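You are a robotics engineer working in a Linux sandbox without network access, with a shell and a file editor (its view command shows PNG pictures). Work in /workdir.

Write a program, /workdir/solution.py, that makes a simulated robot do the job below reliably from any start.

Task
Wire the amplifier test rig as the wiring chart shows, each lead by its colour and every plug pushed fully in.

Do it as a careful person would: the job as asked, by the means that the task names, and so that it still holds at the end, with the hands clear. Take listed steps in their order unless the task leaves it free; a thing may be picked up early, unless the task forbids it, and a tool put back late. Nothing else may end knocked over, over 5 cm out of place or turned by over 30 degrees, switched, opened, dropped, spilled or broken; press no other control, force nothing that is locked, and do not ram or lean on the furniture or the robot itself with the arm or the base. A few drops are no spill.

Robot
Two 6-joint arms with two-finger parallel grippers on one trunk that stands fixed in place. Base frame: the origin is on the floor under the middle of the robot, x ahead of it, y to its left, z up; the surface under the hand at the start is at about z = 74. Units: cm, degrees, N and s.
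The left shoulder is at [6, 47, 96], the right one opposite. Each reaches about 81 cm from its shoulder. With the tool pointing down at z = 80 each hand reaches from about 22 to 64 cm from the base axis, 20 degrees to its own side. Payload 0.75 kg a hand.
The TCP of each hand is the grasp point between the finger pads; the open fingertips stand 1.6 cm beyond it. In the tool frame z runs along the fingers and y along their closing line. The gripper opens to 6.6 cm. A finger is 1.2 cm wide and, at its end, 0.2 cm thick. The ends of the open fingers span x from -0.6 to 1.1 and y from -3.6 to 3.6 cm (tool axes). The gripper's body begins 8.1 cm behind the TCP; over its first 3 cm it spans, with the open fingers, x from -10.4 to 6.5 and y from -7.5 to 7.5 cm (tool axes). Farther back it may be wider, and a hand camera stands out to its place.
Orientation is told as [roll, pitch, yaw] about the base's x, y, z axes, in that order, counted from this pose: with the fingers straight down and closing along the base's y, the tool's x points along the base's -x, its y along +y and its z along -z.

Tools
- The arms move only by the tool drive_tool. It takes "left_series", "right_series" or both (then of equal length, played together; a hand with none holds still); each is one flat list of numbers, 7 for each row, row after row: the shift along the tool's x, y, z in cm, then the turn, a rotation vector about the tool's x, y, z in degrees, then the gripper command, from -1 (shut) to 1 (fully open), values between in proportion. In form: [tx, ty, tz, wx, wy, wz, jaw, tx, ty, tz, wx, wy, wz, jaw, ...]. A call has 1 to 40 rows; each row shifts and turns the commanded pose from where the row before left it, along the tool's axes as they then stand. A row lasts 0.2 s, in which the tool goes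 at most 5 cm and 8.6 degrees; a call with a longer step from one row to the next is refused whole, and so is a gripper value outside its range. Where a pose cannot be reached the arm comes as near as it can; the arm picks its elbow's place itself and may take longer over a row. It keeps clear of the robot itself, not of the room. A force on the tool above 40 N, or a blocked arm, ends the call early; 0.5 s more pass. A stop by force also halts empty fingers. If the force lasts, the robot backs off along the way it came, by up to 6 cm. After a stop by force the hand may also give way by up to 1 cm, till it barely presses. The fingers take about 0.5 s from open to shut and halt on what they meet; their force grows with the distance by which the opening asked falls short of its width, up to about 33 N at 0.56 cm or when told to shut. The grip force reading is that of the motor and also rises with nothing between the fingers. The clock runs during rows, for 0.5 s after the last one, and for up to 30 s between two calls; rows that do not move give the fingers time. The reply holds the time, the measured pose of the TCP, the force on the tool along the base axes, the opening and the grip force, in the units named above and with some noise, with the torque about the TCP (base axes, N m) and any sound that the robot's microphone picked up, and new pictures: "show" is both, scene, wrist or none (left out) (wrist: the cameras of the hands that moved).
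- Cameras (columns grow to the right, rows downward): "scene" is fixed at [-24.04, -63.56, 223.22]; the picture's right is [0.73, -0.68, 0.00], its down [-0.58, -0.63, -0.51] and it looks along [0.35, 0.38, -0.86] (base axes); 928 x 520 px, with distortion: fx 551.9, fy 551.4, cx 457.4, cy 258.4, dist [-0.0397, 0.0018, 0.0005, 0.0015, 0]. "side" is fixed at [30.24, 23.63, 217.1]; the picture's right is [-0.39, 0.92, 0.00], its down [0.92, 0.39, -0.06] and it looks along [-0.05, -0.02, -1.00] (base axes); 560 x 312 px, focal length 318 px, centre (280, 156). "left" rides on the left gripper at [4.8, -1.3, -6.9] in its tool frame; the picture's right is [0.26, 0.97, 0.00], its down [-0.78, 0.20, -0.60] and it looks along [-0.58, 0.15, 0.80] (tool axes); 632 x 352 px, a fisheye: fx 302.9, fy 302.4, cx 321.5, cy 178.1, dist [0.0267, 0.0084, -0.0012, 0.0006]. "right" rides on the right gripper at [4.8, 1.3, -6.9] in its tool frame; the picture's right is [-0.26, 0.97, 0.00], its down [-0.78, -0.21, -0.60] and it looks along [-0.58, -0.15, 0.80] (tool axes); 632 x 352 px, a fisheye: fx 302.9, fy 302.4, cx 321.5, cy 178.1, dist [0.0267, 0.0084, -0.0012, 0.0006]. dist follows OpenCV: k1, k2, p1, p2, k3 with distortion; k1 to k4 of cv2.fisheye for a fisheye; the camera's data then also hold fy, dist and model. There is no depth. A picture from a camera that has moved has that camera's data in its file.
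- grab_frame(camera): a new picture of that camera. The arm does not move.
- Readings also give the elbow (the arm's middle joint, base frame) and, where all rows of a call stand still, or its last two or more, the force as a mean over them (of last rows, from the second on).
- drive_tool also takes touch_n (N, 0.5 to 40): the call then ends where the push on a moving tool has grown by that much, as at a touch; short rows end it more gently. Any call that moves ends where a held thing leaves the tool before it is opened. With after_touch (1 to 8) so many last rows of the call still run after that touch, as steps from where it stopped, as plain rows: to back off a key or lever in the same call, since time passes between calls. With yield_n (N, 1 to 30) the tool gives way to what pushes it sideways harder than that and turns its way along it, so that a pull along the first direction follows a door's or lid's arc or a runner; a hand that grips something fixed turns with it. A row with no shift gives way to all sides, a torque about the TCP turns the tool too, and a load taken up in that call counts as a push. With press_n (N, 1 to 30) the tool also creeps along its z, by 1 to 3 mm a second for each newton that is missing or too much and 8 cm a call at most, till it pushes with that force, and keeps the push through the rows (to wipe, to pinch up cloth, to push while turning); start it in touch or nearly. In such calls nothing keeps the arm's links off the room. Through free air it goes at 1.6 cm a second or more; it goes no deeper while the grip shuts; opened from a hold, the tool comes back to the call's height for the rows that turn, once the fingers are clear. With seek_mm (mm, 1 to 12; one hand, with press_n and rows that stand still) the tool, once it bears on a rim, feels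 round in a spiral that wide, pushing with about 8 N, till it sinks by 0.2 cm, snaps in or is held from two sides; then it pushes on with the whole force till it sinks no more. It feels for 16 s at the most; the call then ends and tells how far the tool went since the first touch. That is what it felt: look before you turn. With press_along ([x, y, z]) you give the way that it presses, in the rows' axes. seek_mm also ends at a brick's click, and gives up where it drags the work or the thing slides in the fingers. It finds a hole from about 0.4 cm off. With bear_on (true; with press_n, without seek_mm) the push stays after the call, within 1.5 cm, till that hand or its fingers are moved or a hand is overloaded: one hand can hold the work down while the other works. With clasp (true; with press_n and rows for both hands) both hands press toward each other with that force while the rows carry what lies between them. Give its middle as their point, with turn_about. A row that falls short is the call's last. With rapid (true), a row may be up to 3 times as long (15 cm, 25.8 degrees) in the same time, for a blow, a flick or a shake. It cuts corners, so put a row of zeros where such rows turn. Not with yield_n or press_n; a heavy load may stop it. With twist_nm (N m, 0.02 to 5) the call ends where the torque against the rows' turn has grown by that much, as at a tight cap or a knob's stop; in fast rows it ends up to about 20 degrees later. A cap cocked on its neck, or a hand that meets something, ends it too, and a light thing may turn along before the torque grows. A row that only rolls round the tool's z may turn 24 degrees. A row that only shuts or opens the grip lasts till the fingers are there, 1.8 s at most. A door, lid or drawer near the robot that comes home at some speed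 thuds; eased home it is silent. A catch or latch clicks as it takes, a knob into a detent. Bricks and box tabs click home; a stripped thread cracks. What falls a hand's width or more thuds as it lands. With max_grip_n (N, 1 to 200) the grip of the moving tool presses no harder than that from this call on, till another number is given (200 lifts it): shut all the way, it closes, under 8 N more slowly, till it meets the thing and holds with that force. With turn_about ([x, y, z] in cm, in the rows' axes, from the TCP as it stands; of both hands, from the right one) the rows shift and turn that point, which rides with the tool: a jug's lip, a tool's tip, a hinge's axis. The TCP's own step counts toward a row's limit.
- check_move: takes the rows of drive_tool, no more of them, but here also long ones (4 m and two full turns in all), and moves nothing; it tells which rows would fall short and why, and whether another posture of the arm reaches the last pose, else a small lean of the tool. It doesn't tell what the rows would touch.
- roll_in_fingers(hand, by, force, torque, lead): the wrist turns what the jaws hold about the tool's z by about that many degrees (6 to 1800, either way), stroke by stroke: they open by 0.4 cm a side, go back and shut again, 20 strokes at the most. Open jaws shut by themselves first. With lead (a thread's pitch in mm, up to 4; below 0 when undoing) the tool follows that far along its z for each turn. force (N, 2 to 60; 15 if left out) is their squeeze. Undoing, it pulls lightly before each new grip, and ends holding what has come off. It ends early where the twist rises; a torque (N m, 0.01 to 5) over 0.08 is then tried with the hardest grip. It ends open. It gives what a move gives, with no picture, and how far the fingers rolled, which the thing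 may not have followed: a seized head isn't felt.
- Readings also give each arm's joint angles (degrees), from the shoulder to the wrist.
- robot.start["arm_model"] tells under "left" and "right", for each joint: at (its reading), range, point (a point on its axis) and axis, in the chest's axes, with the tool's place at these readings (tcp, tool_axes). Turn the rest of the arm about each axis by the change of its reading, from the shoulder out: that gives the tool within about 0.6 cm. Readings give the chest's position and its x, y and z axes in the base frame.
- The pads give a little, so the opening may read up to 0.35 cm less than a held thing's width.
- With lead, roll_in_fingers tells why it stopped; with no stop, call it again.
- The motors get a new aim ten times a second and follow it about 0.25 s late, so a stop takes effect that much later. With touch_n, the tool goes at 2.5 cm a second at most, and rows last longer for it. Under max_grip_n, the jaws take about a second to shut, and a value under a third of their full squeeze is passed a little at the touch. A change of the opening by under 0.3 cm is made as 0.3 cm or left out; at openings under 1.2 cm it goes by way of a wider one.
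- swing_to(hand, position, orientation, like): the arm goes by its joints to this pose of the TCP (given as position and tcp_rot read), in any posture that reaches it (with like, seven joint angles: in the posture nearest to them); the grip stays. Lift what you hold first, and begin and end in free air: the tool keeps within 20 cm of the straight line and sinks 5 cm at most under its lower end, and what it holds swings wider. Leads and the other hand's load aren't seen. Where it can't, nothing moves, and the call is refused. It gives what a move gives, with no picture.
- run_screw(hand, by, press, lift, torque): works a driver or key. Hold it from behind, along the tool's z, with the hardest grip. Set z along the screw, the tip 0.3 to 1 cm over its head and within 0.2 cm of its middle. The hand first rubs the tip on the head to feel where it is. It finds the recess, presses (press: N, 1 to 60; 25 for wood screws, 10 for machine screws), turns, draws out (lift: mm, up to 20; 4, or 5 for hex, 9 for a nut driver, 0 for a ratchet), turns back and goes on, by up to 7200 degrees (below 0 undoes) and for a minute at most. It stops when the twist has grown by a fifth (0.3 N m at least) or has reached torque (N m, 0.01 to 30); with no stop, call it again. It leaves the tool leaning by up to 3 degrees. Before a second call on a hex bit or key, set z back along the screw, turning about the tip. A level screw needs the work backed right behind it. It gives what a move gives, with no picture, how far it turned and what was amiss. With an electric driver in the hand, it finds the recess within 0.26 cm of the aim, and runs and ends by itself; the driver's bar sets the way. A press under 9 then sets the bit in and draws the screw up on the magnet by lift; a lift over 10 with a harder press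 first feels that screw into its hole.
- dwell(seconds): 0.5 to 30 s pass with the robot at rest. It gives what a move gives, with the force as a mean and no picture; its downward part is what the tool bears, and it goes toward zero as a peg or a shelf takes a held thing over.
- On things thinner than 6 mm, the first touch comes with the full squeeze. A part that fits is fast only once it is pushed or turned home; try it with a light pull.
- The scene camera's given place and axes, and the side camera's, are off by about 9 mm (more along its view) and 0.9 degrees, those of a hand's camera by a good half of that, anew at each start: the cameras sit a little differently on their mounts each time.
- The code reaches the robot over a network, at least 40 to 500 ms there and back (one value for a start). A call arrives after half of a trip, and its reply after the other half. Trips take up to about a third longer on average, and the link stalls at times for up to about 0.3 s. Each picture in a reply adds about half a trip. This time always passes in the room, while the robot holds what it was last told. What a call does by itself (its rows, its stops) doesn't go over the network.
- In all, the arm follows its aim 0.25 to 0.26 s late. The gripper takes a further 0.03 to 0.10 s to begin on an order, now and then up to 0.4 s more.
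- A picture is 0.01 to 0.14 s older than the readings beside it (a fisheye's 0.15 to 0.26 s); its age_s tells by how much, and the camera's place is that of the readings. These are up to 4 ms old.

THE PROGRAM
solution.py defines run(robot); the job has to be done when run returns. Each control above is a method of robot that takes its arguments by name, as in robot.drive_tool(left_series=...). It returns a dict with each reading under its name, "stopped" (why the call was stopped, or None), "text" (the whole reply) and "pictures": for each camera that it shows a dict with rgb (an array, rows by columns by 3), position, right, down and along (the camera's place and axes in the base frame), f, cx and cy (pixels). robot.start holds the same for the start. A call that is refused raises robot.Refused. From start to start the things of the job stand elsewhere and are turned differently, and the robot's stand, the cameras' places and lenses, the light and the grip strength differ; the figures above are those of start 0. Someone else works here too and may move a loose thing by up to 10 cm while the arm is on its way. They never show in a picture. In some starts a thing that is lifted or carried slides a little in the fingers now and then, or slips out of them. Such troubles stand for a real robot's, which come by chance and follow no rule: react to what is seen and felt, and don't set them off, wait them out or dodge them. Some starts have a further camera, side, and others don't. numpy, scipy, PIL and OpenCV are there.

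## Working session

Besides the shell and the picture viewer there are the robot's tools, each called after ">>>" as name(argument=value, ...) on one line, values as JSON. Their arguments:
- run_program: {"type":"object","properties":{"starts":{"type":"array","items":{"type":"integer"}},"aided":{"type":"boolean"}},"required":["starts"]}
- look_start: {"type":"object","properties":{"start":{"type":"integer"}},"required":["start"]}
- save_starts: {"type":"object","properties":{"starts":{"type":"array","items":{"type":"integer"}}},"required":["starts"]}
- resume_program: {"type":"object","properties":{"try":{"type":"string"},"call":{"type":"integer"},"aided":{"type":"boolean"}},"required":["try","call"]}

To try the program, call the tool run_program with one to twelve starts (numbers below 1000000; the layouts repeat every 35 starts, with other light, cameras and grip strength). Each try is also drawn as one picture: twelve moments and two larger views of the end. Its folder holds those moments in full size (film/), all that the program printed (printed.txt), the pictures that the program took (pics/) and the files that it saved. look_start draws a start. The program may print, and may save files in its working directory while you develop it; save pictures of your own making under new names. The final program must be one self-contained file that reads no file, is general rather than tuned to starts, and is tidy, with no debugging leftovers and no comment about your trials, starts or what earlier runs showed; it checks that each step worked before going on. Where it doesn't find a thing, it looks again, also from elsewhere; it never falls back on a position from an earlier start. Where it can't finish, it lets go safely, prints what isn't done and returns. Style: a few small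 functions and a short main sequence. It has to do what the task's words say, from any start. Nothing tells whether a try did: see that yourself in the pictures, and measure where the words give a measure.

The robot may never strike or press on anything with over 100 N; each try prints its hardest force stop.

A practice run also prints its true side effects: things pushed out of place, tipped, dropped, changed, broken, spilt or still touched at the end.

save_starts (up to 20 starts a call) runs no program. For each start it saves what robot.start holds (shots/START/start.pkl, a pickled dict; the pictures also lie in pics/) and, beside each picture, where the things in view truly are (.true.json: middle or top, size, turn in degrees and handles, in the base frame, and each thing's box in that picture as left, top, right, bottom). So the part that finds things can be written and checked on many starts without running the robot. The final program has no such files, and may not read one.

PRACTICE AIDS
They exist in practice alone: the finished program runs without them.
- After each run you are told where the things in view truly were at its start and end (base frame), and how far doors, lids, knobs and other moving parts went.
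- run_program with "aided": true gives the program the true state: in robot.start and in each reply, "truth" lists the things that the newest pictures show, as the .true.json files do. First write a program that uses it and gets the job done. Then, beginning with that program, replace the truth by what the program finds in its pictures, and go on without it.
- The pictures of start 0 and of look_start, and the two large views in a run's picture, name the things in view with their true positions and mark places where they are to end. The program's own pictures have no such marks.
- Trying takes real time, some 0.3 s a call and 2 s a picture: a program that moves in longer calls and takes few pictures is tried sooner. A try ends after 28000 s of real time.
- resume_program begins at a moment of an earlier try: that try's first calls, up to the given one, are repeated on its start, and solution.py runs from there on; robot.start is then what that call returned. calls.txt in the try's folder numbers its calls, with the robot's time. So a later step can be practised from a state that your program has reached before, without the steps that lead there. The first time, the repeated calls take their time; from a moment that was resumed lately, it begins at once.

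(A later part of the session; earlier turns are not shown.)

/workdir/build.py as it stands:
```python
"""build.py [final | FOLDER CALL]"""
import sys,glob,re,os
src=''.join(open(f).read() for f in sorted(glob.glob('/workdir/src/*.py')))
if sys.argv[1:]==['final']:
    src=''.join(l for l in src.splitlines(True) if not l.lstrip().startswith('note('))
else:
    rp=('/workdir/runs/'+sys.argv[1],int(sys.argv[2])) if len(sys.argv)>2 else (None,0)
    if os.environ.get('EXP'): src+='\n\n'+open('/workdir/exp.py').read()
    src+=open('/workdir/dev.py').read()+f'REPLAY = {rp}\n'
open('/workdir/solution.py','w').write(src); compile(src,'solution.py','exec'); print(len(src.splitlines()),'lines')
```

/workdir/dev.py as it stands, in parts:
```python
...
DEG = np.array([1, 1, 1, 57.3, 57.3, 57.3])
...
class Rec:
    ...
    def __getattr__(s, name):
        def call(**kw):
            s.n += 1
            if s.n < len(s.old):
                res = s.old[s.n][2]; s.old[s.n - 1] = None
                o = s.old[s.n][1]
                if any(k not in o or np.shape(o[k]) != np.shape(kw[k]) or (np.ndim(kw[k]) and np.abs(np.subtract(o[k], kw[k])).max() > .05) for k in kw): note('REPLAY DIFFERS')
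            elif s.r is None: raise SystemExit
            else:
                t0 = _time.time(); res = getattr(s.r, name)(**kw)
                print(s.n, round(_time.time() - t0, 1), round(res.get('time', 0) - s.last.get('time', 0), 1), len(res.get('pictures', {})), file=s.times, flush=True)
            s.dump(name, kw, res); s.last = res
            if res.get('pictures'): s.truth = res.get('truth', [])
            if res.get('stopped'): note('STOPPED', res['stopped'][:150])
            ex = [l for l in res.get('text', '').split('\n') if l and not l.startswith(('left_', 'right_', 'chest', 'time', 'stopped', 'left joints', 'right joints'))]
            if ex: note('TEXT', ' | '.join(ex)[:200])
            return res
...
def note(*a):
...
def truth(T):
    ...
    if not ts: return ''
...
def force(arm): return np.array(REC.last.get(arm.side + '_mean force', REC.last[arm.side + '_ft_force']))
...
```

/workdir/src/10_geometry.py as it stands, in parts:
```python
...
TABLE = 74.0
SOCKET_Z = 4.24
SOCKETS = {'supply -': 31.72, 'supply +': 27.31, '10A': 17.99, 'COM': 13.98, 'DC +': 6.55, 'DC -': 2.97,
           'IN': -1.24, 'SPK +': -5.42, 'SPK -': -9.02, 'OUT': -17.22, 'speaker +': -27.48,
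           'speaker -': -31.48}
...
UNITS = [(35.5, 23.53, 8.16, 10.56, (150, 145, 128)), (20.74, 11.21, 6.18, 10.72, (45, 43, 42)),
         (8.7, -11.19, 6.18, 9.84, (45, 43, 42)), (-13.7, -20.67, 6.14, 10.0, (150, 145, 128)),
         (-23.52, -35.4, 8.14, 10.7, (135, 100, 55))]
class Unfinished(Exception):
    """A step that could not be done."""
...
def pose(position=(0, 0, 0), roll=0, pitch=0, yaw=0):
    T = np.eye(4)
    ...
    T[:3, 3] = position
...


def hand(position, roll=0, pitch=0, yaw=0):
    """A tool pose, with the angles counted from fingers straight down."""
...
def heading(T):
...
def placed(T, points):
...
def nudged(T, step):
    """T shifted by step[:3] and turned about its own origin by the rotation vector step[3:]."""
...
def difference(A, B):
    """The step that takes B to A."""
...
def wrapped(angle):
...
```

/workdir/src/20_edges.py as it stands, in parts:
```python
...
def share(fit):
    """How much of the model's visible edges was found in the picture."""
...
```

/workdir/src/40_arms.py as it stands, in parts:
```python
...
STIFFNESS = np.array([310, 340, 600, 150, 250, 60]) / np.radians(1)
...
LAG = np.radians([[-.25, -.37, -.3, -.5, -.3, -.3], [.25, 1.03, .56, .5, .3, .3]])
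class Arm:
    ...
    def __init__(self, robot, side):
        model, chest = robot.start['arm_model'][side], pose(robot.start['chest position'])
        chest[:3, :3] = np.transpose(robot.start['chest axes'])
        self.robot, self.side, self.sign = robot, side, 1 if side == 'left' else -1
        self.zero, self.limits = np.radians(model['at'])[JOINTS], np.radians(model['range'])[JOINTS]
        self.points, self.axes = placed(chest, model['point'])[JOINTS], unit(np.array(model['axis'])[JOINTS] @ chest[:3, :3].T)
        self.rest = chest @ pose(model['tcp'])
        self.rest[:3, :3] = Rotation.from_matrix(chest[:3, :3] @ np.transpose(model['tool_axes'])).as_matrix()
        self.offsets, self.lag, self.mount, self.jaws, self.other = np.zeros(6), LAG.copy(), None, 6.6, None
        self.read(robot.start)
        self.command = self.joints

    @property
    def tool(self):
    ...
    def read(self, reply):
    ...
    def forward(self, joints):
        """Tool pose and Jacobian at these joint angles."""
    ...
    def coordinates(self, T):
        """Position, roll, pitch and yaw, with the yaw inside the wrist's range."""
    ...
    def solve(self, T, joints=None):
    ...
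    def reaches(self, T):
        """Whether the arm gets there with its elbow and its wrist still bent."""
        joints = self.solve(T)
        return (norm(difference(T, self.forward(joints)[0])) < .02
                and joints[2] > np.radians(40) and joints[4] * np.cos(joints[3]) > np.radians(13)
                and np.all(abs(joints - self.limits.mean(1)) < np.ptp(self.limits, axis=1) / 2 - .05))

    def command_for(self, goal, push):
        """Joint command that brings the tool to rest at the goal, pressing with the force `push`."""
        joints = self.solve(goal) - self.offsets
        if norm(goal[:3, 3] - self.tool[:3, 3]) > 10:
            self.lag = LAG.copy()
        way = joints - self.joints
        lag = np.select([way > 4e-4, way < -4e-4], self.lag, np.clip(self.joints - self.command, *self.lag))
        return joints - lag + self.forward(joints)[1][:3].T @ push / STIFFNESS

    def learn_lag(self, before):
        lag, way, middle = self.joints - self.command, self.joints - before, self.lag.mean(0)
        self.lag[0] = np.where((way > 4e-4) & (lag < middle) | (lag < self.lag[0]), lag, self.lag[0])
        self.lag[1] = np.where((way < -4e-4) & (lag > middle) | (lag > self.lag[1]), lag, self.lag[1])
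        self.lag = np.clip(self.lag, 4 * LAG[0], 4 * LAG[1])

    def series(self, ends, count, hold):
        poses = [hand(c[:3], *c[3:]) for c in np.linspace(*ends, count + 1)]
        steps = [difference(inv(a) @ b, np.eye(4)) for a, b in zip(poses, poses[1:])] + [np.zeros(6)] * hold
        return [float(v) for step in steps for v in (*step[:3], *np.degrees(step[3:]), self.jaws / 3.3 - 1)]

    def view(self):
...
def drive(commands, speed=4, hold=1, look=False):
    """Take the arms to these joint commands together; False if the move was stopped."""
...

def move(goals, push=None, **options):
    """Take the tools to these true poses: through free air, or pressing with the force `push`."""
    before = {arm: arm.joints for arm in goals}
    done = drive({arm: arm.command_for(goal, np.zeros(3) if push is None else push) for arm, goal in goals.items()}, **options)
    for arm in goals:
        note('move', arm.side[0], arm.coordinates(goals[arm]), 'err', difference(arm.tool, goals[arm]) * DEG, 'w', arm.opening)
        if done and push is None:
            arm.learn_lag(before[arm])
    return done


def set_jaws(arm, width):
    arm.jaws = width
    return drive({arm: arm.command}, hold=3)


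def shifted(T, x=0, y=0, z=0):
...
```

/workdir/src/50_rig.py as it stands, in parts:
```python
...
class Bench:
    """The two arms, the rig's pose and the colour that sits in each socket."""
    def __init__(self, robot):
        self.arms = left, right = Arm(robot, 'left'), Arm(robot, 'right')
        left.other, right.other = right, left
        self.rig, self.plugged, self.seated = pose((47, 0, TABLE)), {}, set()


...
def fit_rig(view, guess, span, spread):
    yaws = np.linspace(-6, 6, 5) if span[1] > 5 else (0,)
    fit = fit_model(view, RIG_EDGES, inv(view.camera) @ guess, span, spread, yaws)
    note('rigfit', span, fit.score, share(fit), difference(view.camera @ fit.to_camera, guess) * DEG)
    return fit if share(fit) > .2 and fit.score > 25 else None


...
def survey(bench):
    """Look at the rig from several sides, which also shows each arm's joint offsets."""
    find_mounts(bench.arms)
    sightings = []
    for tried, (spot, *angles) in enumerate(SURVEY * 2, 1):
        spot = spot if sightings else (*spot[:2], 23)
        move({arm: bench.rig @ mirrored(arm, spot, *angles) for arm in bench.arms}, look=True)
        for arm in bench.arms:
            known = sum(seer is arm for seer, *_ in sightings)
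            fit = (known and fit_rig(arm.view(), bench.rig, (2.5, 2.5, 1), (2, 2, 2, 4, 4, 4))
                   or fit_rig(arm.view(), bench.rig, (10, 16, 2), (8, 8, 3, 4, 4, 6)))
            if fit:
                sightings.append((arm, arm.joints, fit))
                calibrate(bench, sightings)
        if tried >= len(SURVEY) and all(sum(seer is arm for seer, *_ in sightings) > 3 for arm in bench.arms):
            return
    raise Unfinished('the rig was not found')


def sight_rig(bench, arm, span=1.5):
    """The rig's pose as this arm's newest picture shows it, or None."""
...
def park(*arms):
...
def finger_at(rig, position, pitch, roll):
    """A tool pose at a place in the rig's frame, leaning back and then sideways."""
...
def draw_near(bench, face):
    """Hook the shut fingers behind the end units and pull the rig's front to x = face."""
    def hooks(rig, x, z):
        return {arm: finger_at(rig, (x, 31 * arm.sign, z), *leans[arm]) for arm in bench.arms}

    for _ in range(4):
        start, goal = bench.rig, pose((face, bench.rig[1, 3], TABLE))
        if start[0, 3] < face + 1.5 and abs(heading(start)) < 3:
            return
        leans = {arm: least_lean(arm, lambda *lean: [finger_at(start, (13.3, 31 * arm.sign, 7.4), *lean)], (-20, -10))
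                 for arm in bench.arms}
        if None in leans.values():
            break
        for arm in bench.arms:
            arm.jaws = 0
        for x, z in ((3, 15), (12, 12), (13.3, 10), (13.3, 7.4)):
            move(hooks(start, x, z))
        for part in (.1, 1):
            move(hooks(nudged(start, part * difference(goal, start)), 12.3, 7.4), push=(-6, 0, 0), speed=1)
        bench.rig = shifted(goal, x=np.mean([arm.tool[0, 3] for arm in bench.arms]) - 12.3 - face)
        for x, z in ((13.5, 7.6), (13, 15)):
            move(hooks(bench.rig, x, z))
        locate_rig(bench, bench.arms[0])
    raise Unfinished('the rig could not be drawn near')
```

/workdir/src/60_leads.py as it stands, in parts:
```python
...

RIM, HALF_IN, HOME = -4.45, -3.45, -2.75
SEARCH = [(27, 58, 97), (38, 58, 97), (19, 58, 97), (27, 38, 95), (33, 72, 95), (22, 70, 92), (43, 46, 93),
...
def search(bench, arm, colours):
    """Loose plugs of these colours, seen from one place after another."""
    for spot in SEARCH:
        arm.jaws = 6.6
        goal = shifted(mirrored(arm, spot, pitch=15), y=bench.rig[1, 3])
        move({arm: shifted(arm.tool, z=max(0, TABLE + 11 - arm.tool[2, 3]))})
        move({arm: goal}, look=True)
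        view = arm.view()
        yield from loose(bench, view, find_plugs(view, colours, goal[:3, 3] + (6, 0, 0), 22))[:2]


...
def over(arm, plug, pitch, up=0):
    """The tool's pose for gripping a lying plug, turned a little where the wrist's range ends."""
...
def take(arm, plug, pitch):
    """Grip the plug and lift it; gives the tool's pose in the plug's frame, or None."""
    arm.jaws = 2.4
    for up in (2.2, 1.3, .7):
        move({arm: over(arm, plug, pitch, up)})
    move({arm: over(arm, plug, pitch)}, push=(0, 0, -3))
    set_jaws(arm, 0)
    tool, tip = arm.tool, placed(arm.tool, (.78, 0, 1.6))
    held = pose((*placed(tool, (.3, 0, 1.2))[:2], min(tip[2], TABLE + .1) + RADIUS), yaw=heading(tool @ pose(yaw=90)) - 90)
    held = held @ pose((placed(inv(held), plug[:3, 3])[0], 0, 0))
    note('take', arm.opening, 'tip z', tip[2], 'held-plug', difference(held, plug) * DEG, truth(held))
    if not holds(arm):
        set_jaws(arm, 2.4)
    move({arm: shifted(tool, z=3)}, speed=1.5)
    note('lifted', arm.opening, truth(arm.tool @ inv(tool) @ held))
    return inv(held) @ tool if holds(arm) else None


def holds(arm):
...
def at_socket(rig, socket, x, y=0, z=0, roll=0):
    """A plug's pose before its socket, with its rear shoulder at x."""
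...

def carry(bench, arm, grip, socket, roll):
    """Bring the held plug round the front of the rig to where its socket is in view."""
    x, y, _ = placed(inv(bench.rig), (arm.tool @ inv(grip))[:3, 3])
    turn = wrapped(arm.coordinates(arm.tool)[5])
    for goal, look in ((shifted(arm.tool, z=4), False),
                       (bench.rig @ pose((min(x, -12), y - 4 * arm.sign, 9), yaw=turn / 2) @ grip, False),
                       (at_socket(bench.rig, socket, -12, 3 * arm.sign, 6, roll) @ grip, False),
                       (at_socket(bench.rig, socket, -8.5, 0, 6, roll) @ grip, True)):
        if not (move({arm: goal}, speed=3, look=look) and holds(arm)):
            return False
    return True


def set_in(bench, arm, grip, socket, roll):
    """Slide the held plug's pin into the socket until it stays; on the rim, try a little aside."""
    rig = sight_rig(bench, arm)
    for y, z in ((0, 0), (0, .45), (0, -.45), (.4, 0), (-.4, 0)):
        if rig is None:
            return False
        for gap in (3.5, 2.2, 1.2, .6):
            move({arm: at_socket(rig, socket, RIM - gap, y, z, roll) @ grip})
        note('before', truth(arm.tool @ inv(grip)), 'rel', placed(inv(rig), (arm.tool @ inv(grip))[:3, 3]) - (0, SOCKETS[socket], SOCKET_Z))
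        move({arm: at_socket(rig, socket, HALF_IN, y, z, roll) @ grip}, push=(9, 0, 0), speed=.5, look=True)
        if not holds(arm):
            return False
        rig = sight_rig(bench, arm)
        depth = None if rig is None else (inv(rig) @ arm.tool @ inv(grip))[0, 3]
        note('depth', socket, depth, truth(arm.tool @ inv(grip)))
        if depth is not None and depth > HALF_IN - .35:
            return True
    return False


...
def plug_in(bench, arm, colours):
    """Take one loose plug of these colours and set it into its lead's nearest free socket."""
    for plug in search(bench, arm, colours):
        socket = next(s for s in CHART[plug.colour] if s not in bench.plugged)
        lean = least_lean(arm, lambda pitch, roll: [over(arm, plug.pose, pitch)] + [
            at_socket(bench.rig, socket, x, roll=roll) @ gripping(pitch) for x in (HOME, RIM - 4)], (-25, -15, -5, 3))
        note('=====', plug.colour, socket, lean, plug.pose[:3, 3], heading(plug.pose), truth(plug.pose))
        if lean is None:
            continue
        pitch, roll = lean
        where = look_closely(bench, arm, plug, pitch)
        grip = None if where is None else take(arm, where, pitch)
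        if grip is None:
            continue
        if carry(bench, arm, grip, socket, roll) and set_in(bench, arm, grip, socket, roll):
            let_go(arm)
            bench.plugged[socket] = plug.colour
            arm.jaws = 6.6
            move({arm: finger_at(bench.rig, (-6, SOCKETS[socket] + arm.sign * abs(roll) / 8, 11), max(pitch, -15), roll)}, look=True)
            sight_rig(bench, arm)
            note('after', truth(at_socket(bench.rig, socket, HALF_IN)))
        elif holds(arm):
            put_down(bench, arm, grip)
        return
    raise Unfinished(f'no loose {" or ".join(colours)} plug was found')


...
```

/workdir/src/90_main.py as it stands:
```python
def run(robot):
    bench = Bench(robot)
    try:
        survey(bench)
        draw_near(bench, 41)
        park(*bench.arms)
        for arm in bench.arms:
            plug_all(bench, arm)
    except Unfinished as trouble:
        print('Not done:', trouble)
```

```bash
cd /workdir && python - <<'E'
import re
p='src/40_arms.py'; s=open(p).read()
a=s.index("    def command_for"); b=s.index("    def series")
s=s[:a]+'''    def command_for(self, goal, push):
        """Joint command that brings the tool to rest at the goal, or to press there with the force `push`."""
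        joints = self.solve(goal) - self.offsets
        if push is not None:
            return joints - self.trail + self.forward(joints)[1][:3].T @ push / STIFFNESS
        if norm(goal[:3, 3] - self.tool[:3, 3]) > 10:
            self.lag = LAG.copy()
        joints[3:] = np.where(abs(joints - self.joints) < np.radians(.4), self.joints, joints)[3:]
        here, J = self.forward(joints + self.offsets)
        joints[:3] += np.linalg.lstsq(J[:3, :3], goal[:3, 3] - here[:3, 3], .05)[0]
        way = joints - self.joints
        return joints - np.select([way > 4e-4, way < -4e-4], self.lag, np.clip(self.joints - self.command, *self.lag))

    def learn_lag(self, before):
        lag, way, middle = self.trail, self.joints - before, self.lag.mean(0)
        self.lag[0] = np.where((way > 4e-4) & (lag < middle) | (lag < self.lag[0]), lag, self.lag[0])
        self.lag[1] = np.where((way < -4e-4) & (lag > middle) | (lag > self.lag[1]), lag, self.lag[1])
        self.lag = np.clip(self.lag, 4 * LAG[0], 4 * LAG[1])

'''+s[b:]
s=s.replace("self.command = self.joints\n\n    @property","self.command, self.trail = self.joints, np.zeros(6)\n\n    @property")
s=s.replace("joints[2] > np.radians(40)","joints[2] > np.radians(35)")
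a=s.index("def move("); b=s.index("def set_jaws")
s=s[:a]+'''def move(goals, push=None, speed=4, **options):
    """Take the tools to these true poses: through free air, or on the same way pressing with `push`."""
    before = {arm: arm.joints for arm in goals}
    done = drive({arm: arm.command_for(goal, push) for arm, goal in goals.items()}, speed, **options)
    for arm in goals:
        note('move', arm.side[0], arm.coordinates(goals[arm]), 'err', difference(arm.tool, goals[arm]) * DEG, 'w', arm.opening, 'F', force(arm), 'lag', np.degrees(arm.joints - arm.command))
        if done and push is None:
            arm.trail = arm.joints - arm.command
            if speed < 1:
                arm.learn_lag(before[arm])
    return done


'''+s[b:]
open(p,'w').write(s)

p='src/50_rig.py'; s=open(p).read()
s=s.replace('''        for x, z in ((3, 15), (12, 12), (13.3, 10), (13.3, 7.4)):
            move(hooks(start, x, z))
        for part in (.1, 1):
            move(hooks(nudged(start, part * difference(goal, start)), 12.3, 7.4), push=(-6, 0, 0), speed=1)
''','''        for x, z in ((3, 15), (12, 12), (13.5, 10), (13.5, 7.4)):
            move(hooks(start, x, z))
        move(hooks(start, 12.7, 7.4), speed=.5)
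        move(hooks(goal, 12.3, 7.4), push=(-6, 0, 0), speed=1)
''')
s+='''

def brace(bench, arm, socket):
    """Set the shut fingers behind the rig, beside the socket or as near to it as the arm reaches."""
    def hook(y, gap, z):
        back = next(back for left, right, _, back, _ in UNITS if right <= y <= left)
        return finger_at(bench.rig, (back + 1.1 + gap, y, z), -12, -30 * arm.sign)

    spots = [y for left, right, *_ in UNITS for y in np.linspace(right + 1.5, left - 1.5, 6)
             if (y - SOCKETS[socket]) * arm.sign > 8 and -21 < y < 21]
    y = next(y for y in sorted(spots, key=lambda y: y * arm.sign) if arm.reaches(hook(y, 1.5, 5.6)))
    arm.jaws = 0
    move({arm: shifted(arm.tool, x=.8, z=max(0, TABLE + 13 - arm.tool[2, 3]))})
    for gap, aside, z in ((0, 5, 13), (1.3, 1, 8), (1.3, 0, 5.6)):
        move({arm: shifted(hook(y, gap, z), y=aside * arm.sign)})
    move({arm: hook(y, .6, 5.6)}, speed=.5)
    move({arm: hook(y, 0, 5.6)}, push=(-4, 0, 0), speed=.5)
    note('brace', y, placed(inv(bench.rig), arm.tool[:3, 3]))
    return y
'''
s=s.replace("self.rig, self.plugged, self.seated = pose((47, 0, TABLE)), {}, set()","self.rig, self.home, self.plugged, self.seated = pose((49, 0, TABLE)), None, {}, set()")
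s=s.replace('''for arm in bench.arms):
            return
    raise Unfinished('the rig was not found')''','''for arm in bench.arms):
            bench.home = bench.rig
            return
    raise Unfinished('the rig was not found')''')
s=s.replace("return fit if share(fit) > .2 and fit.score > 25 else None","return fit if share(fit) > (.2 if span[1] > 2 else .12) and fit.score > 25 else None")
open(p,'w').write(s)

p='src/60_leads.py'; s=open(p).read()
s=s.replace("RIM, HALF_IN, HOME = -4.45,","RIM, HALF_IN, HOME = -4.6,")
s=s.replace("y=bench.rig[1, 3])","y=bench.home[1, 3])")
s=s.replace('''        move({arm: over(arm, plug, pitch, up)})
    move({arm: over(arm, plug, pitch)}, push=(0, 0, -3))''','''        move({arm: over(arm, plug, pitch, up)}, speed=2 if up > 2 else .5)
    move({arm: over(arm, plug, pitch)}, push=(0, 0, -3), speed=.5)''')
a=s.index("def carry"); b=s.index("def set_in")
s=s[:a]+'''def carry(bench, arm, grip, socket, roll):
    """Bring the held plug round the front of the rig to where its socket is in view."""
    x, y, _ = placed(inv(bench.rig), arm.tool[:3, 3])
    turn = wrapped(arm.coordinates(arm.tool)[5])
    for goal, look in ((shifted(arm.tool, z=4), False),
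                       (bench.rig @ hand((min(x, -8), y - 4 * arm.sign, 10), yaw=turn / 2), False),
                       (bench.rig @ hand((-8, SOCKETS[socket] + 4 * arm.sign, 11.5), pitch=-5), False),
                       (at_socket(bench.rig, socket, -8, 0, 5, roll) @ grip, True)):
        if not (move({arm: goal}, speed=3, look=look) and holds(arm)):
            return False
    return True


'''+s[b:]
s=s.replace("(-25, -15, -5, 3))","(-15, -5, 3))")
s=s.replace("        pitch, roll = lean\n","        pitch, roll = lean\n        brace(bench, arm.other, socket)\n")
open(p,'w').write(s)
p='src/90_main.py'; s=open(p).read(); s=s.replace("draw_near(bench, 41)","draw_near(bench, 36)"); open(p,'w').write(s)
p='dev.py'; s=open(p).read(); s=s.replace("'left joints', 'right joints'))]","'left joints', 'right joints', 'every row'))]"); open(p,'w').write(s)
E
cat > exp.py <<'E'
def set_in(bench, arm, grip, socket, roll):
    rig = sight_rig(bench, arm)
    if rig is None: note('NO SIGHT'); return False
    rel = lambda rig: placed(inv(rig), (arm.tool @ inv(grip))[:3, 3]) - (0, SOCKETS[socket], SOCKET_Z)
    for x, speed in ((-7.2, 2), (-6.1, .4), (-5.4, .4), (-4.9, .4)):
        move({arm: at_socket(rig, socket, x, 0, 0, roll) @ grip}, speed=speed)
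    note('before', rel(rig))
    b0 = arm.other.tool[:3, 3]
    def step(tag, x, f, y=0, z=0, look=False):
        ok = move({arm: at_socket(rig, socket, x, y, z, roll) @ grip}, push=rig[:3, 0] * f, speed=.4, look=look)
        note('ramp', socket, tag, f, rel(rig), 'F', force(arm), 'brace', arm.other.tool[:3, 3] - b0, force(arm.other))
        return ok
    step('free', -4.0, 0)
    for f in np.arange(3, 34, 2.5):
        if not step('up', rel(rig)[0], f) or rel(rig)[0] > HOME + .9: break
        if f == 13 and rel(rig)[0] < -3.8:
            for y, z in ((.3, 0), (-.3, 0), (0, -.4), (0, .4), (0, 0)):
                step(f'remedy{y},{z}', rel(rig)[0], 10, y, z)
                if rel(rig)[0] > -3.7: break
    move({arm: arm.tool}, push=(0, 0, 0), look=True)
    now = sight_rig(bench, arm)
    if now is not None: note('depth', socket, rel(now), 'rig moved', placed(inv(rig), at_socket(now, socket, 0)[:3, 3]) - (0, SOCKETS[socket], SOCKET_Z), heading(now) - heading(rig), truth(arm.tool @ inv(grip)))
    return holds(arm)
def run(robot):
    bench = Bench(robot); L, R = bench.arms
    survey(bench); draw_near(bench, 36); park(L, R)
    for arm, colour in ((L, 'yellow'), (R, 'green')):
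        for k in range(2):
            try: plug_in(bench, arm, [colour])
            except Unfinished as e: note('UNFINISHED', e); break
        move({arm.other: shifted(arm.other.tool, x=1, z=8)}); park(L, R)
E
EXP=1 python build.py
```

```text
962 lines
```

>>> run_program(starts=[0,7,13,33,34,9,20,28], aided=true)

```text
start 0: the program ran to its end; ended at 320 s after 175 calls; force stops 2, the hardest at 40 N; side effects: rig was pushed out of place; picture: runs/024_start0/film.png
truly, at the start (base frame, cm): patch lead middle [36.1, 70.9, 74.2]; banana plug middle [36.5, 59.5, 74.6], turned -168.0 degrees; banana plug middle [40.2, 60.3, 74.6], turned -168.0 degrees; patch lead middle [23.2, 85.1, 74.2]; banana plug middle [26.0, 74.1, 74.6], turned -156.0 degrees; banana plug middle [29.4, 75.7, 74.6], turned -156.0 degrees; patch lead middle [32.1, 69.8, 74.4]; banana plug middle [29.0, 58.7, 74.6], turned 178.0 degrees; banana plug middle [32.8, 58.6, 74.6], turned 178.0 degrees; patch lead middle [34.0, -70.1, 74.2]; jack plug middle [35.7, -60.9, 74.6], turned 8.0 degrees; jack plug middle [39.5, -60.4, 74.6], turned 8.0 degrees; patch lead middle [25.6, -58.8, 74.2]; banana plug middle [24.3, -47.5, 74.6], turned -3.0 degrees; banana plug middle [28.1, -47.7, 74.6], turned -3.0 degrees; patch lead middle [43.2, -60.8, 74.2]
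truly, at the end (base frame, cm): patch lead middle [36.1, 70.9, 74.2]; banana plug middle [36.5, 59.5, 74.6], turned -168.0 degrees; banana plug middle [40.2, 60.3, 74.6], turned -168.0 degrees; patch lead middle [21.7, 21.7, 67.6]; banana plug middle [34.6, 21.7, 78.3], turned -91.0 degrees; banana plug middle [20.2, 22.7, 49.0], turned 30.0 degrees; patch lead middle [32.2, 69.8, 74.4]; banana plug middle [29.0, 58.8, 74.6], turned 178.0 degrees; banana plug middle [32.8, 58.6, 74.6], turned 178.0 degrees; patch lead middle [26.2, -2.4, 76.7]; jack plug middle [34.7, -9.5, 78.3], turned -91.0 degrees; jack plug middle [34.8, 6.5, 78.3], turned -91.0 degrees; patch lead middle [29.7, -49.0, 74.4]; banana plug middle [18.9, -45.2, 72.6], turned 58.0 degrees; banana plug middle [24.7, -37.9, 74.6], turned 31.0 degrees; patch lead middle [43.2, -60.8, 74.2]
calls 175 sim 319.7 real 1068

start 7: the program ran to its end; ended at 354 s after 203 calls; force stops 0; side effects: none; picture: runs/024_start7/film.png
truly, at the start (base frame, cm): patch lead middle [27.5, 55.3, 74.2]; banana plug middle [24.8, 44.2, 74.6], turned 180.0 degrees; banana plug middle [28.6, 44.2, 74.6], turned 180.0 degrees; patch lead middle [17.3, 69.9, 74.1]; banana plug middle [20.4, 59.0, 74.6], turned -154.0 degrees; banana plug middle [23.9, 60.6, 74.6], turned -154.0 degrees; patch lead middle [46.0, 62.7, 74.2]; banana plug middle [38.1, 54.5, 74.6], turned 145.0 degrees; banana plug middle [41.2, 52.3, 74.6], turned 145.0 degrees; patch lead middle [22.6, -79.5, 74.2]; jack plug middle [21.4, -68.3, 74.6], turned -4.0 degrees; jack plug middle [25.2, -68.5, 74.6], turned -4.0 degrees; patch lead middle [30.8, -78.3, 74.2]; banana plug middle [29.4, -67.0, 74.6], turned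 -3.0 degrees; banana plug middle [33.2, -67.1, 74.6], turned -3.0 degrees; patch lead middle [38.5, -81.3, 74.2]
truly, at the end (base frame, cm): patch lead middle [27.5, 55.3, 74.2]; banana plug middle [24.8, 44.2, 74.6], turned 180.0 degrees; banana plug middle [28.6, 44.2, 74.6], turned 180.0 degrees; patch lead middle [17.4, 69.9, 74.1]; banana plug middle [20.4, 59.0, 74.6], turned -154.0 degrees; banana plug middle [24.2, 60.7, 74.6], turned -153.0 degrees; patch lead middle [46.0, 62.7, 74.2]; banana plug middle [38.1, 54.5, 74.6], turned 145.0 degrees; banana plug middle [41.2, 52.3, 74.6], turned 145.0 degrees; patch lead middle [26.1, -17.2, 76.4]; jack plug middle [35.0, -25.2, 78.3], turned -90.0 degrees; jack plug middle [34.9, -9.2, 78.3], turned -89.0 degrees; patch lead middle [30.8, -78.3, 74.2]; banana plug middle [29.4, -67.0, 74.6], turned -2.0 degrees; banana plug middle [33.2, -67.1, 74.6], turned -3.0 degrees; patch lead middle [38.5, -81.3, 74.2]
calls 203 sim 354.3 real 966

start 13: the program ran to its end; ended at 464 s after 245 calls; force stops 1, the hardest at 40 N; side effects: rig was pushed out of place; picture: runs/024_start13/film.png
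truly, at the start (base frame, cm): patch lead middle [40.4, 61.4, 74.2]; banana plug middle [36.1, 50.9, 74.6], turned 167.0 degrees; banana plug middle [39.8, 50.1, 74.6], turned 167.0 degrees; patch lead middle [22.6, 66.8, 74.2]; banana plug middle [25.0, 55.7, 74.6], turned -158.0 degrees; banana plug middle [28.6, 57.1, 74.6], turned -158.0 degrees; patch lead middle [46.4, 70.1, 74.2]; banana plug middle [44.7, 58.8, 74.6], turned -179.0 degrees; banana plug middle [48.5, 58.9, 74.6], turned -179.0 degrees; patch lead middle [30.3, -74.1, 74.2]; jack plug middle [27.9, -63.9, 74.6], turned 18.0 degrees; jack plug middle [31.5, -62.7, 74.6], turned 18.0 degrees; patch lead middle [33.0, -80.1, 74.4]; banana plug middle [33.1, -69.5, 74.6], turned -9.0 degrees; banana plug middle [36.9, -70.2, 74.6], turned -9.0 degrees; patch lead middle [36.3, -74.5, 74.2]
truly, at the end (base frame, cm): patch lead middle [40.4, 61.4, 74.2]; banana plug middle [36.1, 50.9, 74.6], turned 167.0 degrees; banana plug middle [39.8, 50.1, 74.6], turned 167.0 degrees; patch lead middle [24.2, 8.3, 76.1]; banana plug middle [34.1, 3.8, 78.3], turned 89.0 degrees; banana plug middle [34.2, 11.2, 78.3], turned -90.0 degrees; patch lead middle [46.4, 70.1, 74.2]; banana plug middle [44.7, 58.8, 74.6], turned -179.0 degrees; banana plug middle [48.5, 58.9, 74.6], turned -179.0 degrees; patch lead middle [21.4, -25.5, 74.0]; jack plug middle [33.9, -20.0, 78.3], turned -90.0 degrees; jack plug middle [24.1, -40.3, 74.6], turned -143.0 degrees; patch lead middle [32.9, -80.1, 74.4]; banana plug middle [33.1, -69.5, 74.6], turned -12.0 degrees; banana plug middle [36.9, -70.2, 74.6], turned -9.0 degrees; patch lead middle [36.3, -74.5, 74.2]
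calls 245 sim 463.6 real 1334

start 33: the program ran to its end; ended at 430 s after 237 calls; force stops 3, the hardest at 40 N; side effects: none; picture: runs/024_start33/film.png
truly, at the start (base frame, cm): patch lead middle [34.2, 90.7, 74.2]; banana plug middle [32.7, 79.4, 74.6], turned -178.0 degrees; banana plug middle [36.5, 79.5, 74.6], turned -178.0 degrees; patch lead middle [40.3, 76.8, 74.2]; banana plug middle [34.2, 67.2, 74.6], turned 157.0 degrees; banana plug middle [37.7, 65.7, 74.6], turned 157.0 degrees; patch lead middle [51.5, 87.6, 74.2]; banana plug middle [46.1, 77.5, 74.6], turned 161.0 degrees; banana plug middle [49.7, 76.3, 74.6], turned 161.0 degrees; patch lead middle [30.2, -57.1, 74.2]; jack plug middle [28.4, -46.0, 74.6], turned 0.0 degrees; jack plug middle [32.2, -46.0, 74.6], turned 0.0 degrees; patch lead middle [40.9, -61.7, 74.4]; banana plug middle [34.1, -52.8, 74.6], turned 24.0 degrees; banana plug middle [37.4, -50.8, 74.6], turned 22.0 degrees; patch lead middle [43.3, -61.5, 74.4]
truly, at the end (base frame, cm): patch lead middle [34.2, 90.7, 74.2]; banana plug middle [32.7, 79.4, 74.6], turned -178.0 degrees; banana plug middle [36.5, 79.5, 74.6], turned -178.0 degrees; patch lead middle [25.4, 23.8, 75.8]; banana plug middle [35.7, 27.1, 78.3], turned -92.0 degrees; banana plug middle [35.3, 19.8, 78.3], turned -93.0 degrees; patch lead middle [51.5, 87.6, 74.2]; banana plug middle [46.1, 77.5, 74.6], turned 161.0 degrees; banana plug middle [49.7, 76.3, 74.6], turned 161.0 degrees; patch lead middle [22.0, -10.1, 74.1]; jack plug middle [34.6, -4.0, 78.3], turned -93.0 degrees; jack plug middle [24.6, -25.1, 74.6], turned -151.0 degrees; patch lead middle [40.9, -61.7, 74.4]; banana plug middle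 [34.1, -52.8, 74.6], turned 24.0 degrees; banana plug middle [37.4, -50.8, 74.6], turned 22.0 degrees; patch lead middle [43.3, -61.5, 74.4]
calls 237 sim 430.1 real 1227

start 34: the program ran to its end; ended at 393 s after 218 calls; force stops 5, the hardest at 49 N; side effects: rig green lead is still touched; picture: runs/024_start34/film.png
truly, at the start (base frame, cm): patch lead middle [37.9, 65.3, 74.4]; banana plug middle [32.3, 55.6, 74.6], turned 158.0 degrees; banana plug middle [35.8, 54.2, 74.6], turned 158.0 degrees; patch lead middle [24.0, 82.4, 74.2]; banana plug middle [21.8, 71.2, 74.6], turned 179.0 degrees; banana plug middle [25.6, 71.2, 74.6], turned 179.0 degrees; patch lead middle [32.4, 78.4, 74.2]; banana plug middle [33.5, 67.1, 74.6], turned -165.0 degrees; banana plug middle [37.2, 68.1, 74.6], turned -165.0 degrees; patch lead middle [16.8, -73.7, 74.2]; jack plug middle [15.1, -62.5, 74.6], turned -10.0 degrees; jack plug middle [18.8, -63.1, 74.6], turned -10.0 degrees; patch lead middle [26.9, -66.8, 74.2]; banana plug middle [22.8, -56.1, 74.6], turned 11.0 degrees; banana plug middle [26.6, -55.4, 74.6], turned 11.0 degrees; patch lead middle [37.2, -70.5, 74.2]
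truly, at the end (base frame, cm): patch lead middle [37.9, 65.3, 74.4]; banana plug middle [32.3, 55.6, 74.6], turned 158.0 degrees; banana plug middle [35.8, 54.2, 74.6], turned 158.0 degrees; patch lead middle [28.2, 29.9, 75.2]; banana plug middle [25.6, 48.4, 74.6], turned -10.0 degrees; banana plug middle [35.6, 16.4, 78.3], turned -91.0 degrees; patch lead middle [32.4, 78.4, 74.2]; banana plug middle [33.5, 67.1, 74.6], turned -165.0 degrees; banana plug middle [37.2, 68.1, 74.6], turned -165.0 degrees; patch lead middle [17.6, -51.0, 80.4]; jack plug middle [24.4, -36.5, 74.6], turned -72.0 degrees; patch lead middle [26.5, -66.5, 74.3]; banana plug middle [22.7, -55.5, 74.6], turned 11.0 degrees; banana plug middle [26.6, -55.4, 74.6], turned 11.0 degrees; patch lead middle [37.2, -70.5, 74.2]; banana plug middle [30.7, -61.2, 74.6], turned 25.0 degrees
calls 218 sim 392.5 real 939

start 9: the program ran to its end; ended at 210 s after 122 calls; force stops 2, the hardest at 40 N; side effects: rig is still touched; picture: runs/024_start9/film.png
truly, at the start (base frame, cm): patch lead middle [27.3, 62.6, 74.2]; banana plug middle [30.5, 51.7, 74.6], turned -154.0 degrees; banana plug middle [33.9, 53.4, 74.6], turned -154.0 degrees; patch lead middle [17.0, 74.6, 74.1]; banana plug middle [22.2, 64.6, 74.6], turned -143.0 degrees; banana plug middle [25.3, 66.8, 74.6], turned -143.0 degrees; patch lead middle [35.2, 79.1, 74.2]; banana plug middle [36.0, 67.8, 74.6], turned -166.0 degrees; banana plug middle [39.7, 68.7, 74.6], turned -166.0 degrees; patch lead middle [19.6, -65.5, 74.2]; jack plug middle [20.6, -54.3, 74.6], turned -15.0 degrees; jack plug middle [24.2, -55.3, 74.6], turned -15.0 degrees; patch lead middle [29.8, -68.0, 74.2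]; banana plug middle [28.2, -56.8, 74.6], turned -1.0 degrees; banana plug middle [32.0, -56.9, 74.6], turned -1.0 degrees; patch lead middle [39.2, -67.3, 74.2]
truly, at the end (base frame, cm): patch lead middle [27.2, 62.6, 74.2]; banana plug middle [30.5, 51.7, 74.6], turned -154.0 degrees; banana plug middle [33.9, 53.4, 74.6], turned -154.0 degrees; patch lead middle [26.3, 29.3, 75.2]; banana plug middle [18.2, 46.8, 74.6], turned 18.0 degrees; banana plug middle [36.3, 15.9, 78.3], turned -92.0 degrees; patch lead middle [35.2, 79.1, 74.2]; banana plug middle [36.0, 67.8, 74.6], turned -166.0 degrees; banana plug middle [39.7, 68.7, 74.6], turned -166.0 degrees; patch lead middle [29.8, -68.0, 74.2]; banana plug middle [32.0, -56.9, 74.6], turned -1.0 degrees; patch lead middle [39.2, -67.3, 74.2]; banana plug middle [35.7, -56.5, 74.6], turned 9.0 degrees; banana plug middle [39.4, -56.0, 74.6], turned 9.0 degrees; amplifier test rig middle [42.2, 1.7, 78.8], turned -91.0 degrees; wiring chart middle [72.4, 11.2, 87.3], turned -91.0 degrees
])
                  ~~~~~~~~~~~~~~~~~~~~~~~~~^^^^^^^^^^^^^^^^^^^^^^^^^
    first_index, max_arr_ndim, final_size = next(idxs_ndims)
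                                            ~~~~^^^^^^^^^^^^
    idxs_ndims = (_block_check_depths_match(arr, parent_index + [i])
                  ~~~~~~~~~~~~~~~~~~~~~~~~~^^^^^^^^^^^^^^^^^^^^^^^^^
    size = _size(arrays)
RecursionError: maximum recursion depth exceeded

calls 122 sim 210.4 real 629

start 20: the program ran to its end; ended at 537 s after 286 calls; force stops 2, the hardest at 40 N; side effects: rig was pushed out of place; picture: runs/024_start20/film.png
truly, at the start (base frame, cm): patch lead middle [41.4, 64.1, 74.2]; banana plug middle [37.1, 54.0, 74.6], turned 158.0 degrees; banana plug middle [40.6, 52.6, 74.6], turned 158.0 degrees; patch lead middle [25.2, 64.9, 74.2]; banana plug middle [24.7, 53.5, 74.6], turned -173.0 degrees; banana plug middle [28.4, 54.0, 74.6], turned -173.0 degrees; patch lead middle [46.8, 71.7, 74.2]; banana plug middle [44.4, 60.6, 74.6], turned 178.0 degrees; banana plug middle [48.2, 60.4, 74.6], turned 178.0 degrees; patch lead middle [28.5, -72.7, 74.2]; jack plug middle [24.5, -62.2, 74.6], turned 11.0 degrees; jack plug middle [28.2, -61.5, 74.6], turned 11.0 degrees; patch lead middle [35.1, -78.3, 74.2]; banana plug middle [32.4, -67.1, 74.6], turned -1.0 degrees; banana plug middle [36.2, -67.2, 74.6], turned -1.0 degrees; patch lead middle [43.1, -74.0, 74.2]
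truly, at the end (base frame, cm): patch lead middle [41.4, 64.1, 74.2]; banana plug middle [37.1, 54.0, 74.6], turned 158.0 degrees; banana plug middle [40.6, 52.6, 74.6], turned 158.0 degrees; patch lead middle [23.6, 21.4, 76.1]; banana plug middle [26.0, 37.9, 74.6], turned 167.0 degrees; banana plug middle [34.6, 10.8, 78.3], turned -91.0 degrees; patch lead middle [46.8, 71.7, 74.2]; banana plug middle [44.4, 60.6, 74.6], turned 178.0 degrees; banana plug middle [48.2, 60.4, 74.6], turned 178.0 degrees; patch lead middle [25.5, -12.1, 76.1]; jack plug middle [33.9, -20.4, 78.3], turned -92.0 degrees; jack plug middle [34.2, -4.4, 78.3], turned -92.0 degrees; patch lead middle [35.1, -78.3, 74.2]; banana plug middle [32.4, -67.1, 74.6], turned -1.0 degrees; banana plug middle [36.2, -67.2, 74.6], turned -1.0 degrees; patch lead middle [43.1, -74.0, 74.2]
calls 286 sim 537.4 real 1533

start 28: the program ran to its end; ended at 310 s after 198 calls; force stops 2, the hardest at 40 N; side effects: none; picture: runs/024_start28/film.png
truly, at the start (base frame, cm): patch lead middle [39.6, 60.6, 74.2]; banana plug middle [36.7, 50.2, 74.6], turned 161.0 degrees; banana plug middle [40.3, 49.0, 74.6], turned 161.0 degrees; patch lead middle [24.9, 71.1, 74.2]; banana plug middle [23.1, 59.9, 74.6], turned -179.0 degrees; banana plug middle [26.9, 59.9, 74.6], turned -179.0 degrees; patch lead middle [40.5, 75.7, 74.2]; banana plug middle [42.4, 64.4, 74.6], turned -161.0 degrees; banana plug middle [46.0, 65.7, 74.6], turned -161.0 degrees; patch lead middle [24.1, -74.3, 74.3]; jack plug middle [20.3, -63.6, 74.6], turned 10.0 degrees; jack plug middle [24.1, -63.1, 74.6], turned 9.0 degrees; patch lead middle [29.4, -75.5, 74.3]; banana plug middle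 [28.8, -64.5, 74.6], turned -5.0 degrees; banana plug middle [32.0, -64.2, 74.6], turned -5.0 degrees; patch lead middle [35.0, -78.2, 74.2]
truly, at the end (base frame, cm): patch lead middle [39.6, 60.6, 74.2]; banana plug middle [36.7, 50.2, 74.6], turned 161.0 degrees; banana plug middle [40.3, 49.0, 74.6], turned 161.0 degrees; patch lead middle [25.7, 7.7, 76.2]; banana plug middle [36.1, 11.0, 78.3], turned -92.0 degrees; banana plug middle [35.8, 3.6, 78.3], turned -92.0 degrees; patch lead middle [40.5, 75.7, 74.2]; banana plug middle [42.4, 64.4, 74.6], turned -161.0 degrees; banana plug middle [46.0, 65.7, 74.6], turned -161.0 degrees; patch lead middle [25.7, -13.2, 75.1]; jack plug middle [34.8, -20.2, 78.3], turned -92.0 degrees; jack plug middle [34.1, -4.1, 75.2], turned -59.0 degrees; patch lead middle [20.8, -18.8, 74.5]; banana plug middle [28.9, -17.9, 77.1], turned -167.0 degrees; banana plug middle [26.0, -33.4, 74.6], turned -156.0 degrees; patch lead middle [35.0, -78.2, 74.2]
calls 198 sim 309.7 real 1202
```

```bash
cd /workdir && cat > r1.py <<'E'
import sys,re,glob
for d in sorted(glob.glob(f'runs/{sys.argv[1]}_*')):
    print('##',d); cur=''
    for l in open(d+'/notes.txt'):
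        w=l.split()
        if len(w)<3: continue
        if w[2]=='ramp':
            v=re.findall(r'\[([^\]]*)\]',l); x=[float(a) for a in v[0].split()]
            cur+=f" {'' if w[4]=='up' else w[4][:1]+w[4][6:]+'/'}{float(w[5]):.0f}:{x[0]:.2f}"
        elif w[2] in('before','depth','=====','UNFINISHED','STOPPED','NO','after','brace'):
            if cur: print('    ',cur); cur=''
            print(l.strip().replace('np.int64','')[:150])
E
python r1.py 024
```

```text
## runs/024_start0
20 t57 ===== yellow COM (-15, (0)) [25.45 75.42 74.55] -66.10 TRUE d[-0.32 -0.03  0.05] yaw0 tilt90
26 t68 STOPPED stopped in row 4 (right hand): the force on the tool passed its limit at 40 N (the readings are from after the stop); the commanded pos
26 t68 brace 0.44 [12.33 -0.19  5.29]
42 t97 before [-4.94  0.14 -0.02]
      f/0:-4.18 3:-4.13 6:-4.05 8:-4.00 10:-3.70 13:-3.56 16:-3.45 18:-2.86 20:-2.31 23:-1.81
53 t111 depth COM [-3.41 -0.11  0.11] rig moved [ 1.59 -0.04 -0.09] -1.73 TRUE d[0.45 0.12 0.05] yaw0 tilt90
57 t117 after TRUE d[0.5  0.12 0.06] yaw1 tilt90
75 t152 UNFINISHED no loose yellow plug was found
79 t161 ===== green OUT (-15, (0)) [ 35.32 -62.55  74.55] 97.17 TRUE d[-0.17 -0.59  0.05] yaw1 tilt90
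85 t171 brace -6.31 [11.38 -5.68  5.09]
101 t201 before [-4.93  0.03 -0.02]
      f/0:-4.08 3:-3.99 6:-3.93 8:-3.84 10:-3.56 13:-3.41 16:-3.36 18:-3.32 20:-3.27 23:-2.88 26:-2.72 28:-2.60 30:-2.36 33:-2.05
116 t220 depth OUT [-2.79  0.1  -0.06] rig moved [0.75 0.15 0.01] 1.19 TRUE d[0.36 0.37 0.18] yaw1 tilt91
120 t227 after TRUE d[1.06 0.44 0.06] yaw-0 tilt90
136 t258 ===== green IN (-15, (0)) [ 29.64 -18.48  74.55] 7.18 TRUE d[0.36 0.22 0.05] yaw-0 tilt90
142 t267 brace 7.20 [11.18  7.7   5.01]
158 t292 before [-4.82  0.02  0.04]
      f/0:-4.10 3:-3.97 6:-3.83 8:-3.56 10:-3.39 13:-3.11 16:-2.89 18:-2.83 20:-2.82
168 t306 STOPPED stopped in row 3 (right hand): the force on the tool passed its limit at 40 N (the readings are from after the stop); the commanded p
      23:-2.86
169 t307 depth IN [-2.87  0.04 -0.09] rig moved [ 0.01 -0.03  0.06] 0.10 TRUE d[0.31 0.21 0.29] yaw-0 tilt90
173 t314 after TRUE d[0.91 0.31 0.06] yaw-0 tilt90
## runs/024_start13
20 t58 ===== yellow COM (-15, (0)) [27.78 58.54 74.55] -67.60 TRUE d[-0.11  0.21  0.05] yaw-0 tilt90
26 t69 brace 3.82 [11.26  3.35  5.38]
42 t98 before [-4.94 -0.06  0.08]
      f/0:-4.03 3:-3.94 6:-3.84 8:-3.59 10:-3.37 13:-3.22 16:-3.14 18:-2.91 20:-2.68 23:-2.65 26:-2.58 28:-2.50 30:-2.30 33:-1.95
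57 t118 depth COM [-2.65 -0.02 -0.04] rig moved [ 0.73 -0.07  0.  ] -1.36 TRUE d[0.37 0.09 0.14] yaw-1 tilt91
61 t125 after TRUE d[1.16 0.07 0.06] yaw-0 tilt91
63 t130 ===== yellow DC + (-15, (0)) [31.67 37.19 74.55] -122.63 TRUE d[-1.64 -0.    0.05] yaw1 tilt90
69 t140 brace -2.93 [11.65 -3.5   5.39]
86 t178 before [-4.86 -0.08 -0.03]Traceback (most recent call last):
  File "/workdir/r1.py", line 9, in <module>
    cur+=f" {'' if w[4]=='up' else w[4][:1]+w[4][6:]+'/'}{float(w[5]):.0f}:{x[0]:.2f}"
                                                          ~~~~~^^^^^^
ValueError: could not convert string to float: 'free'
```

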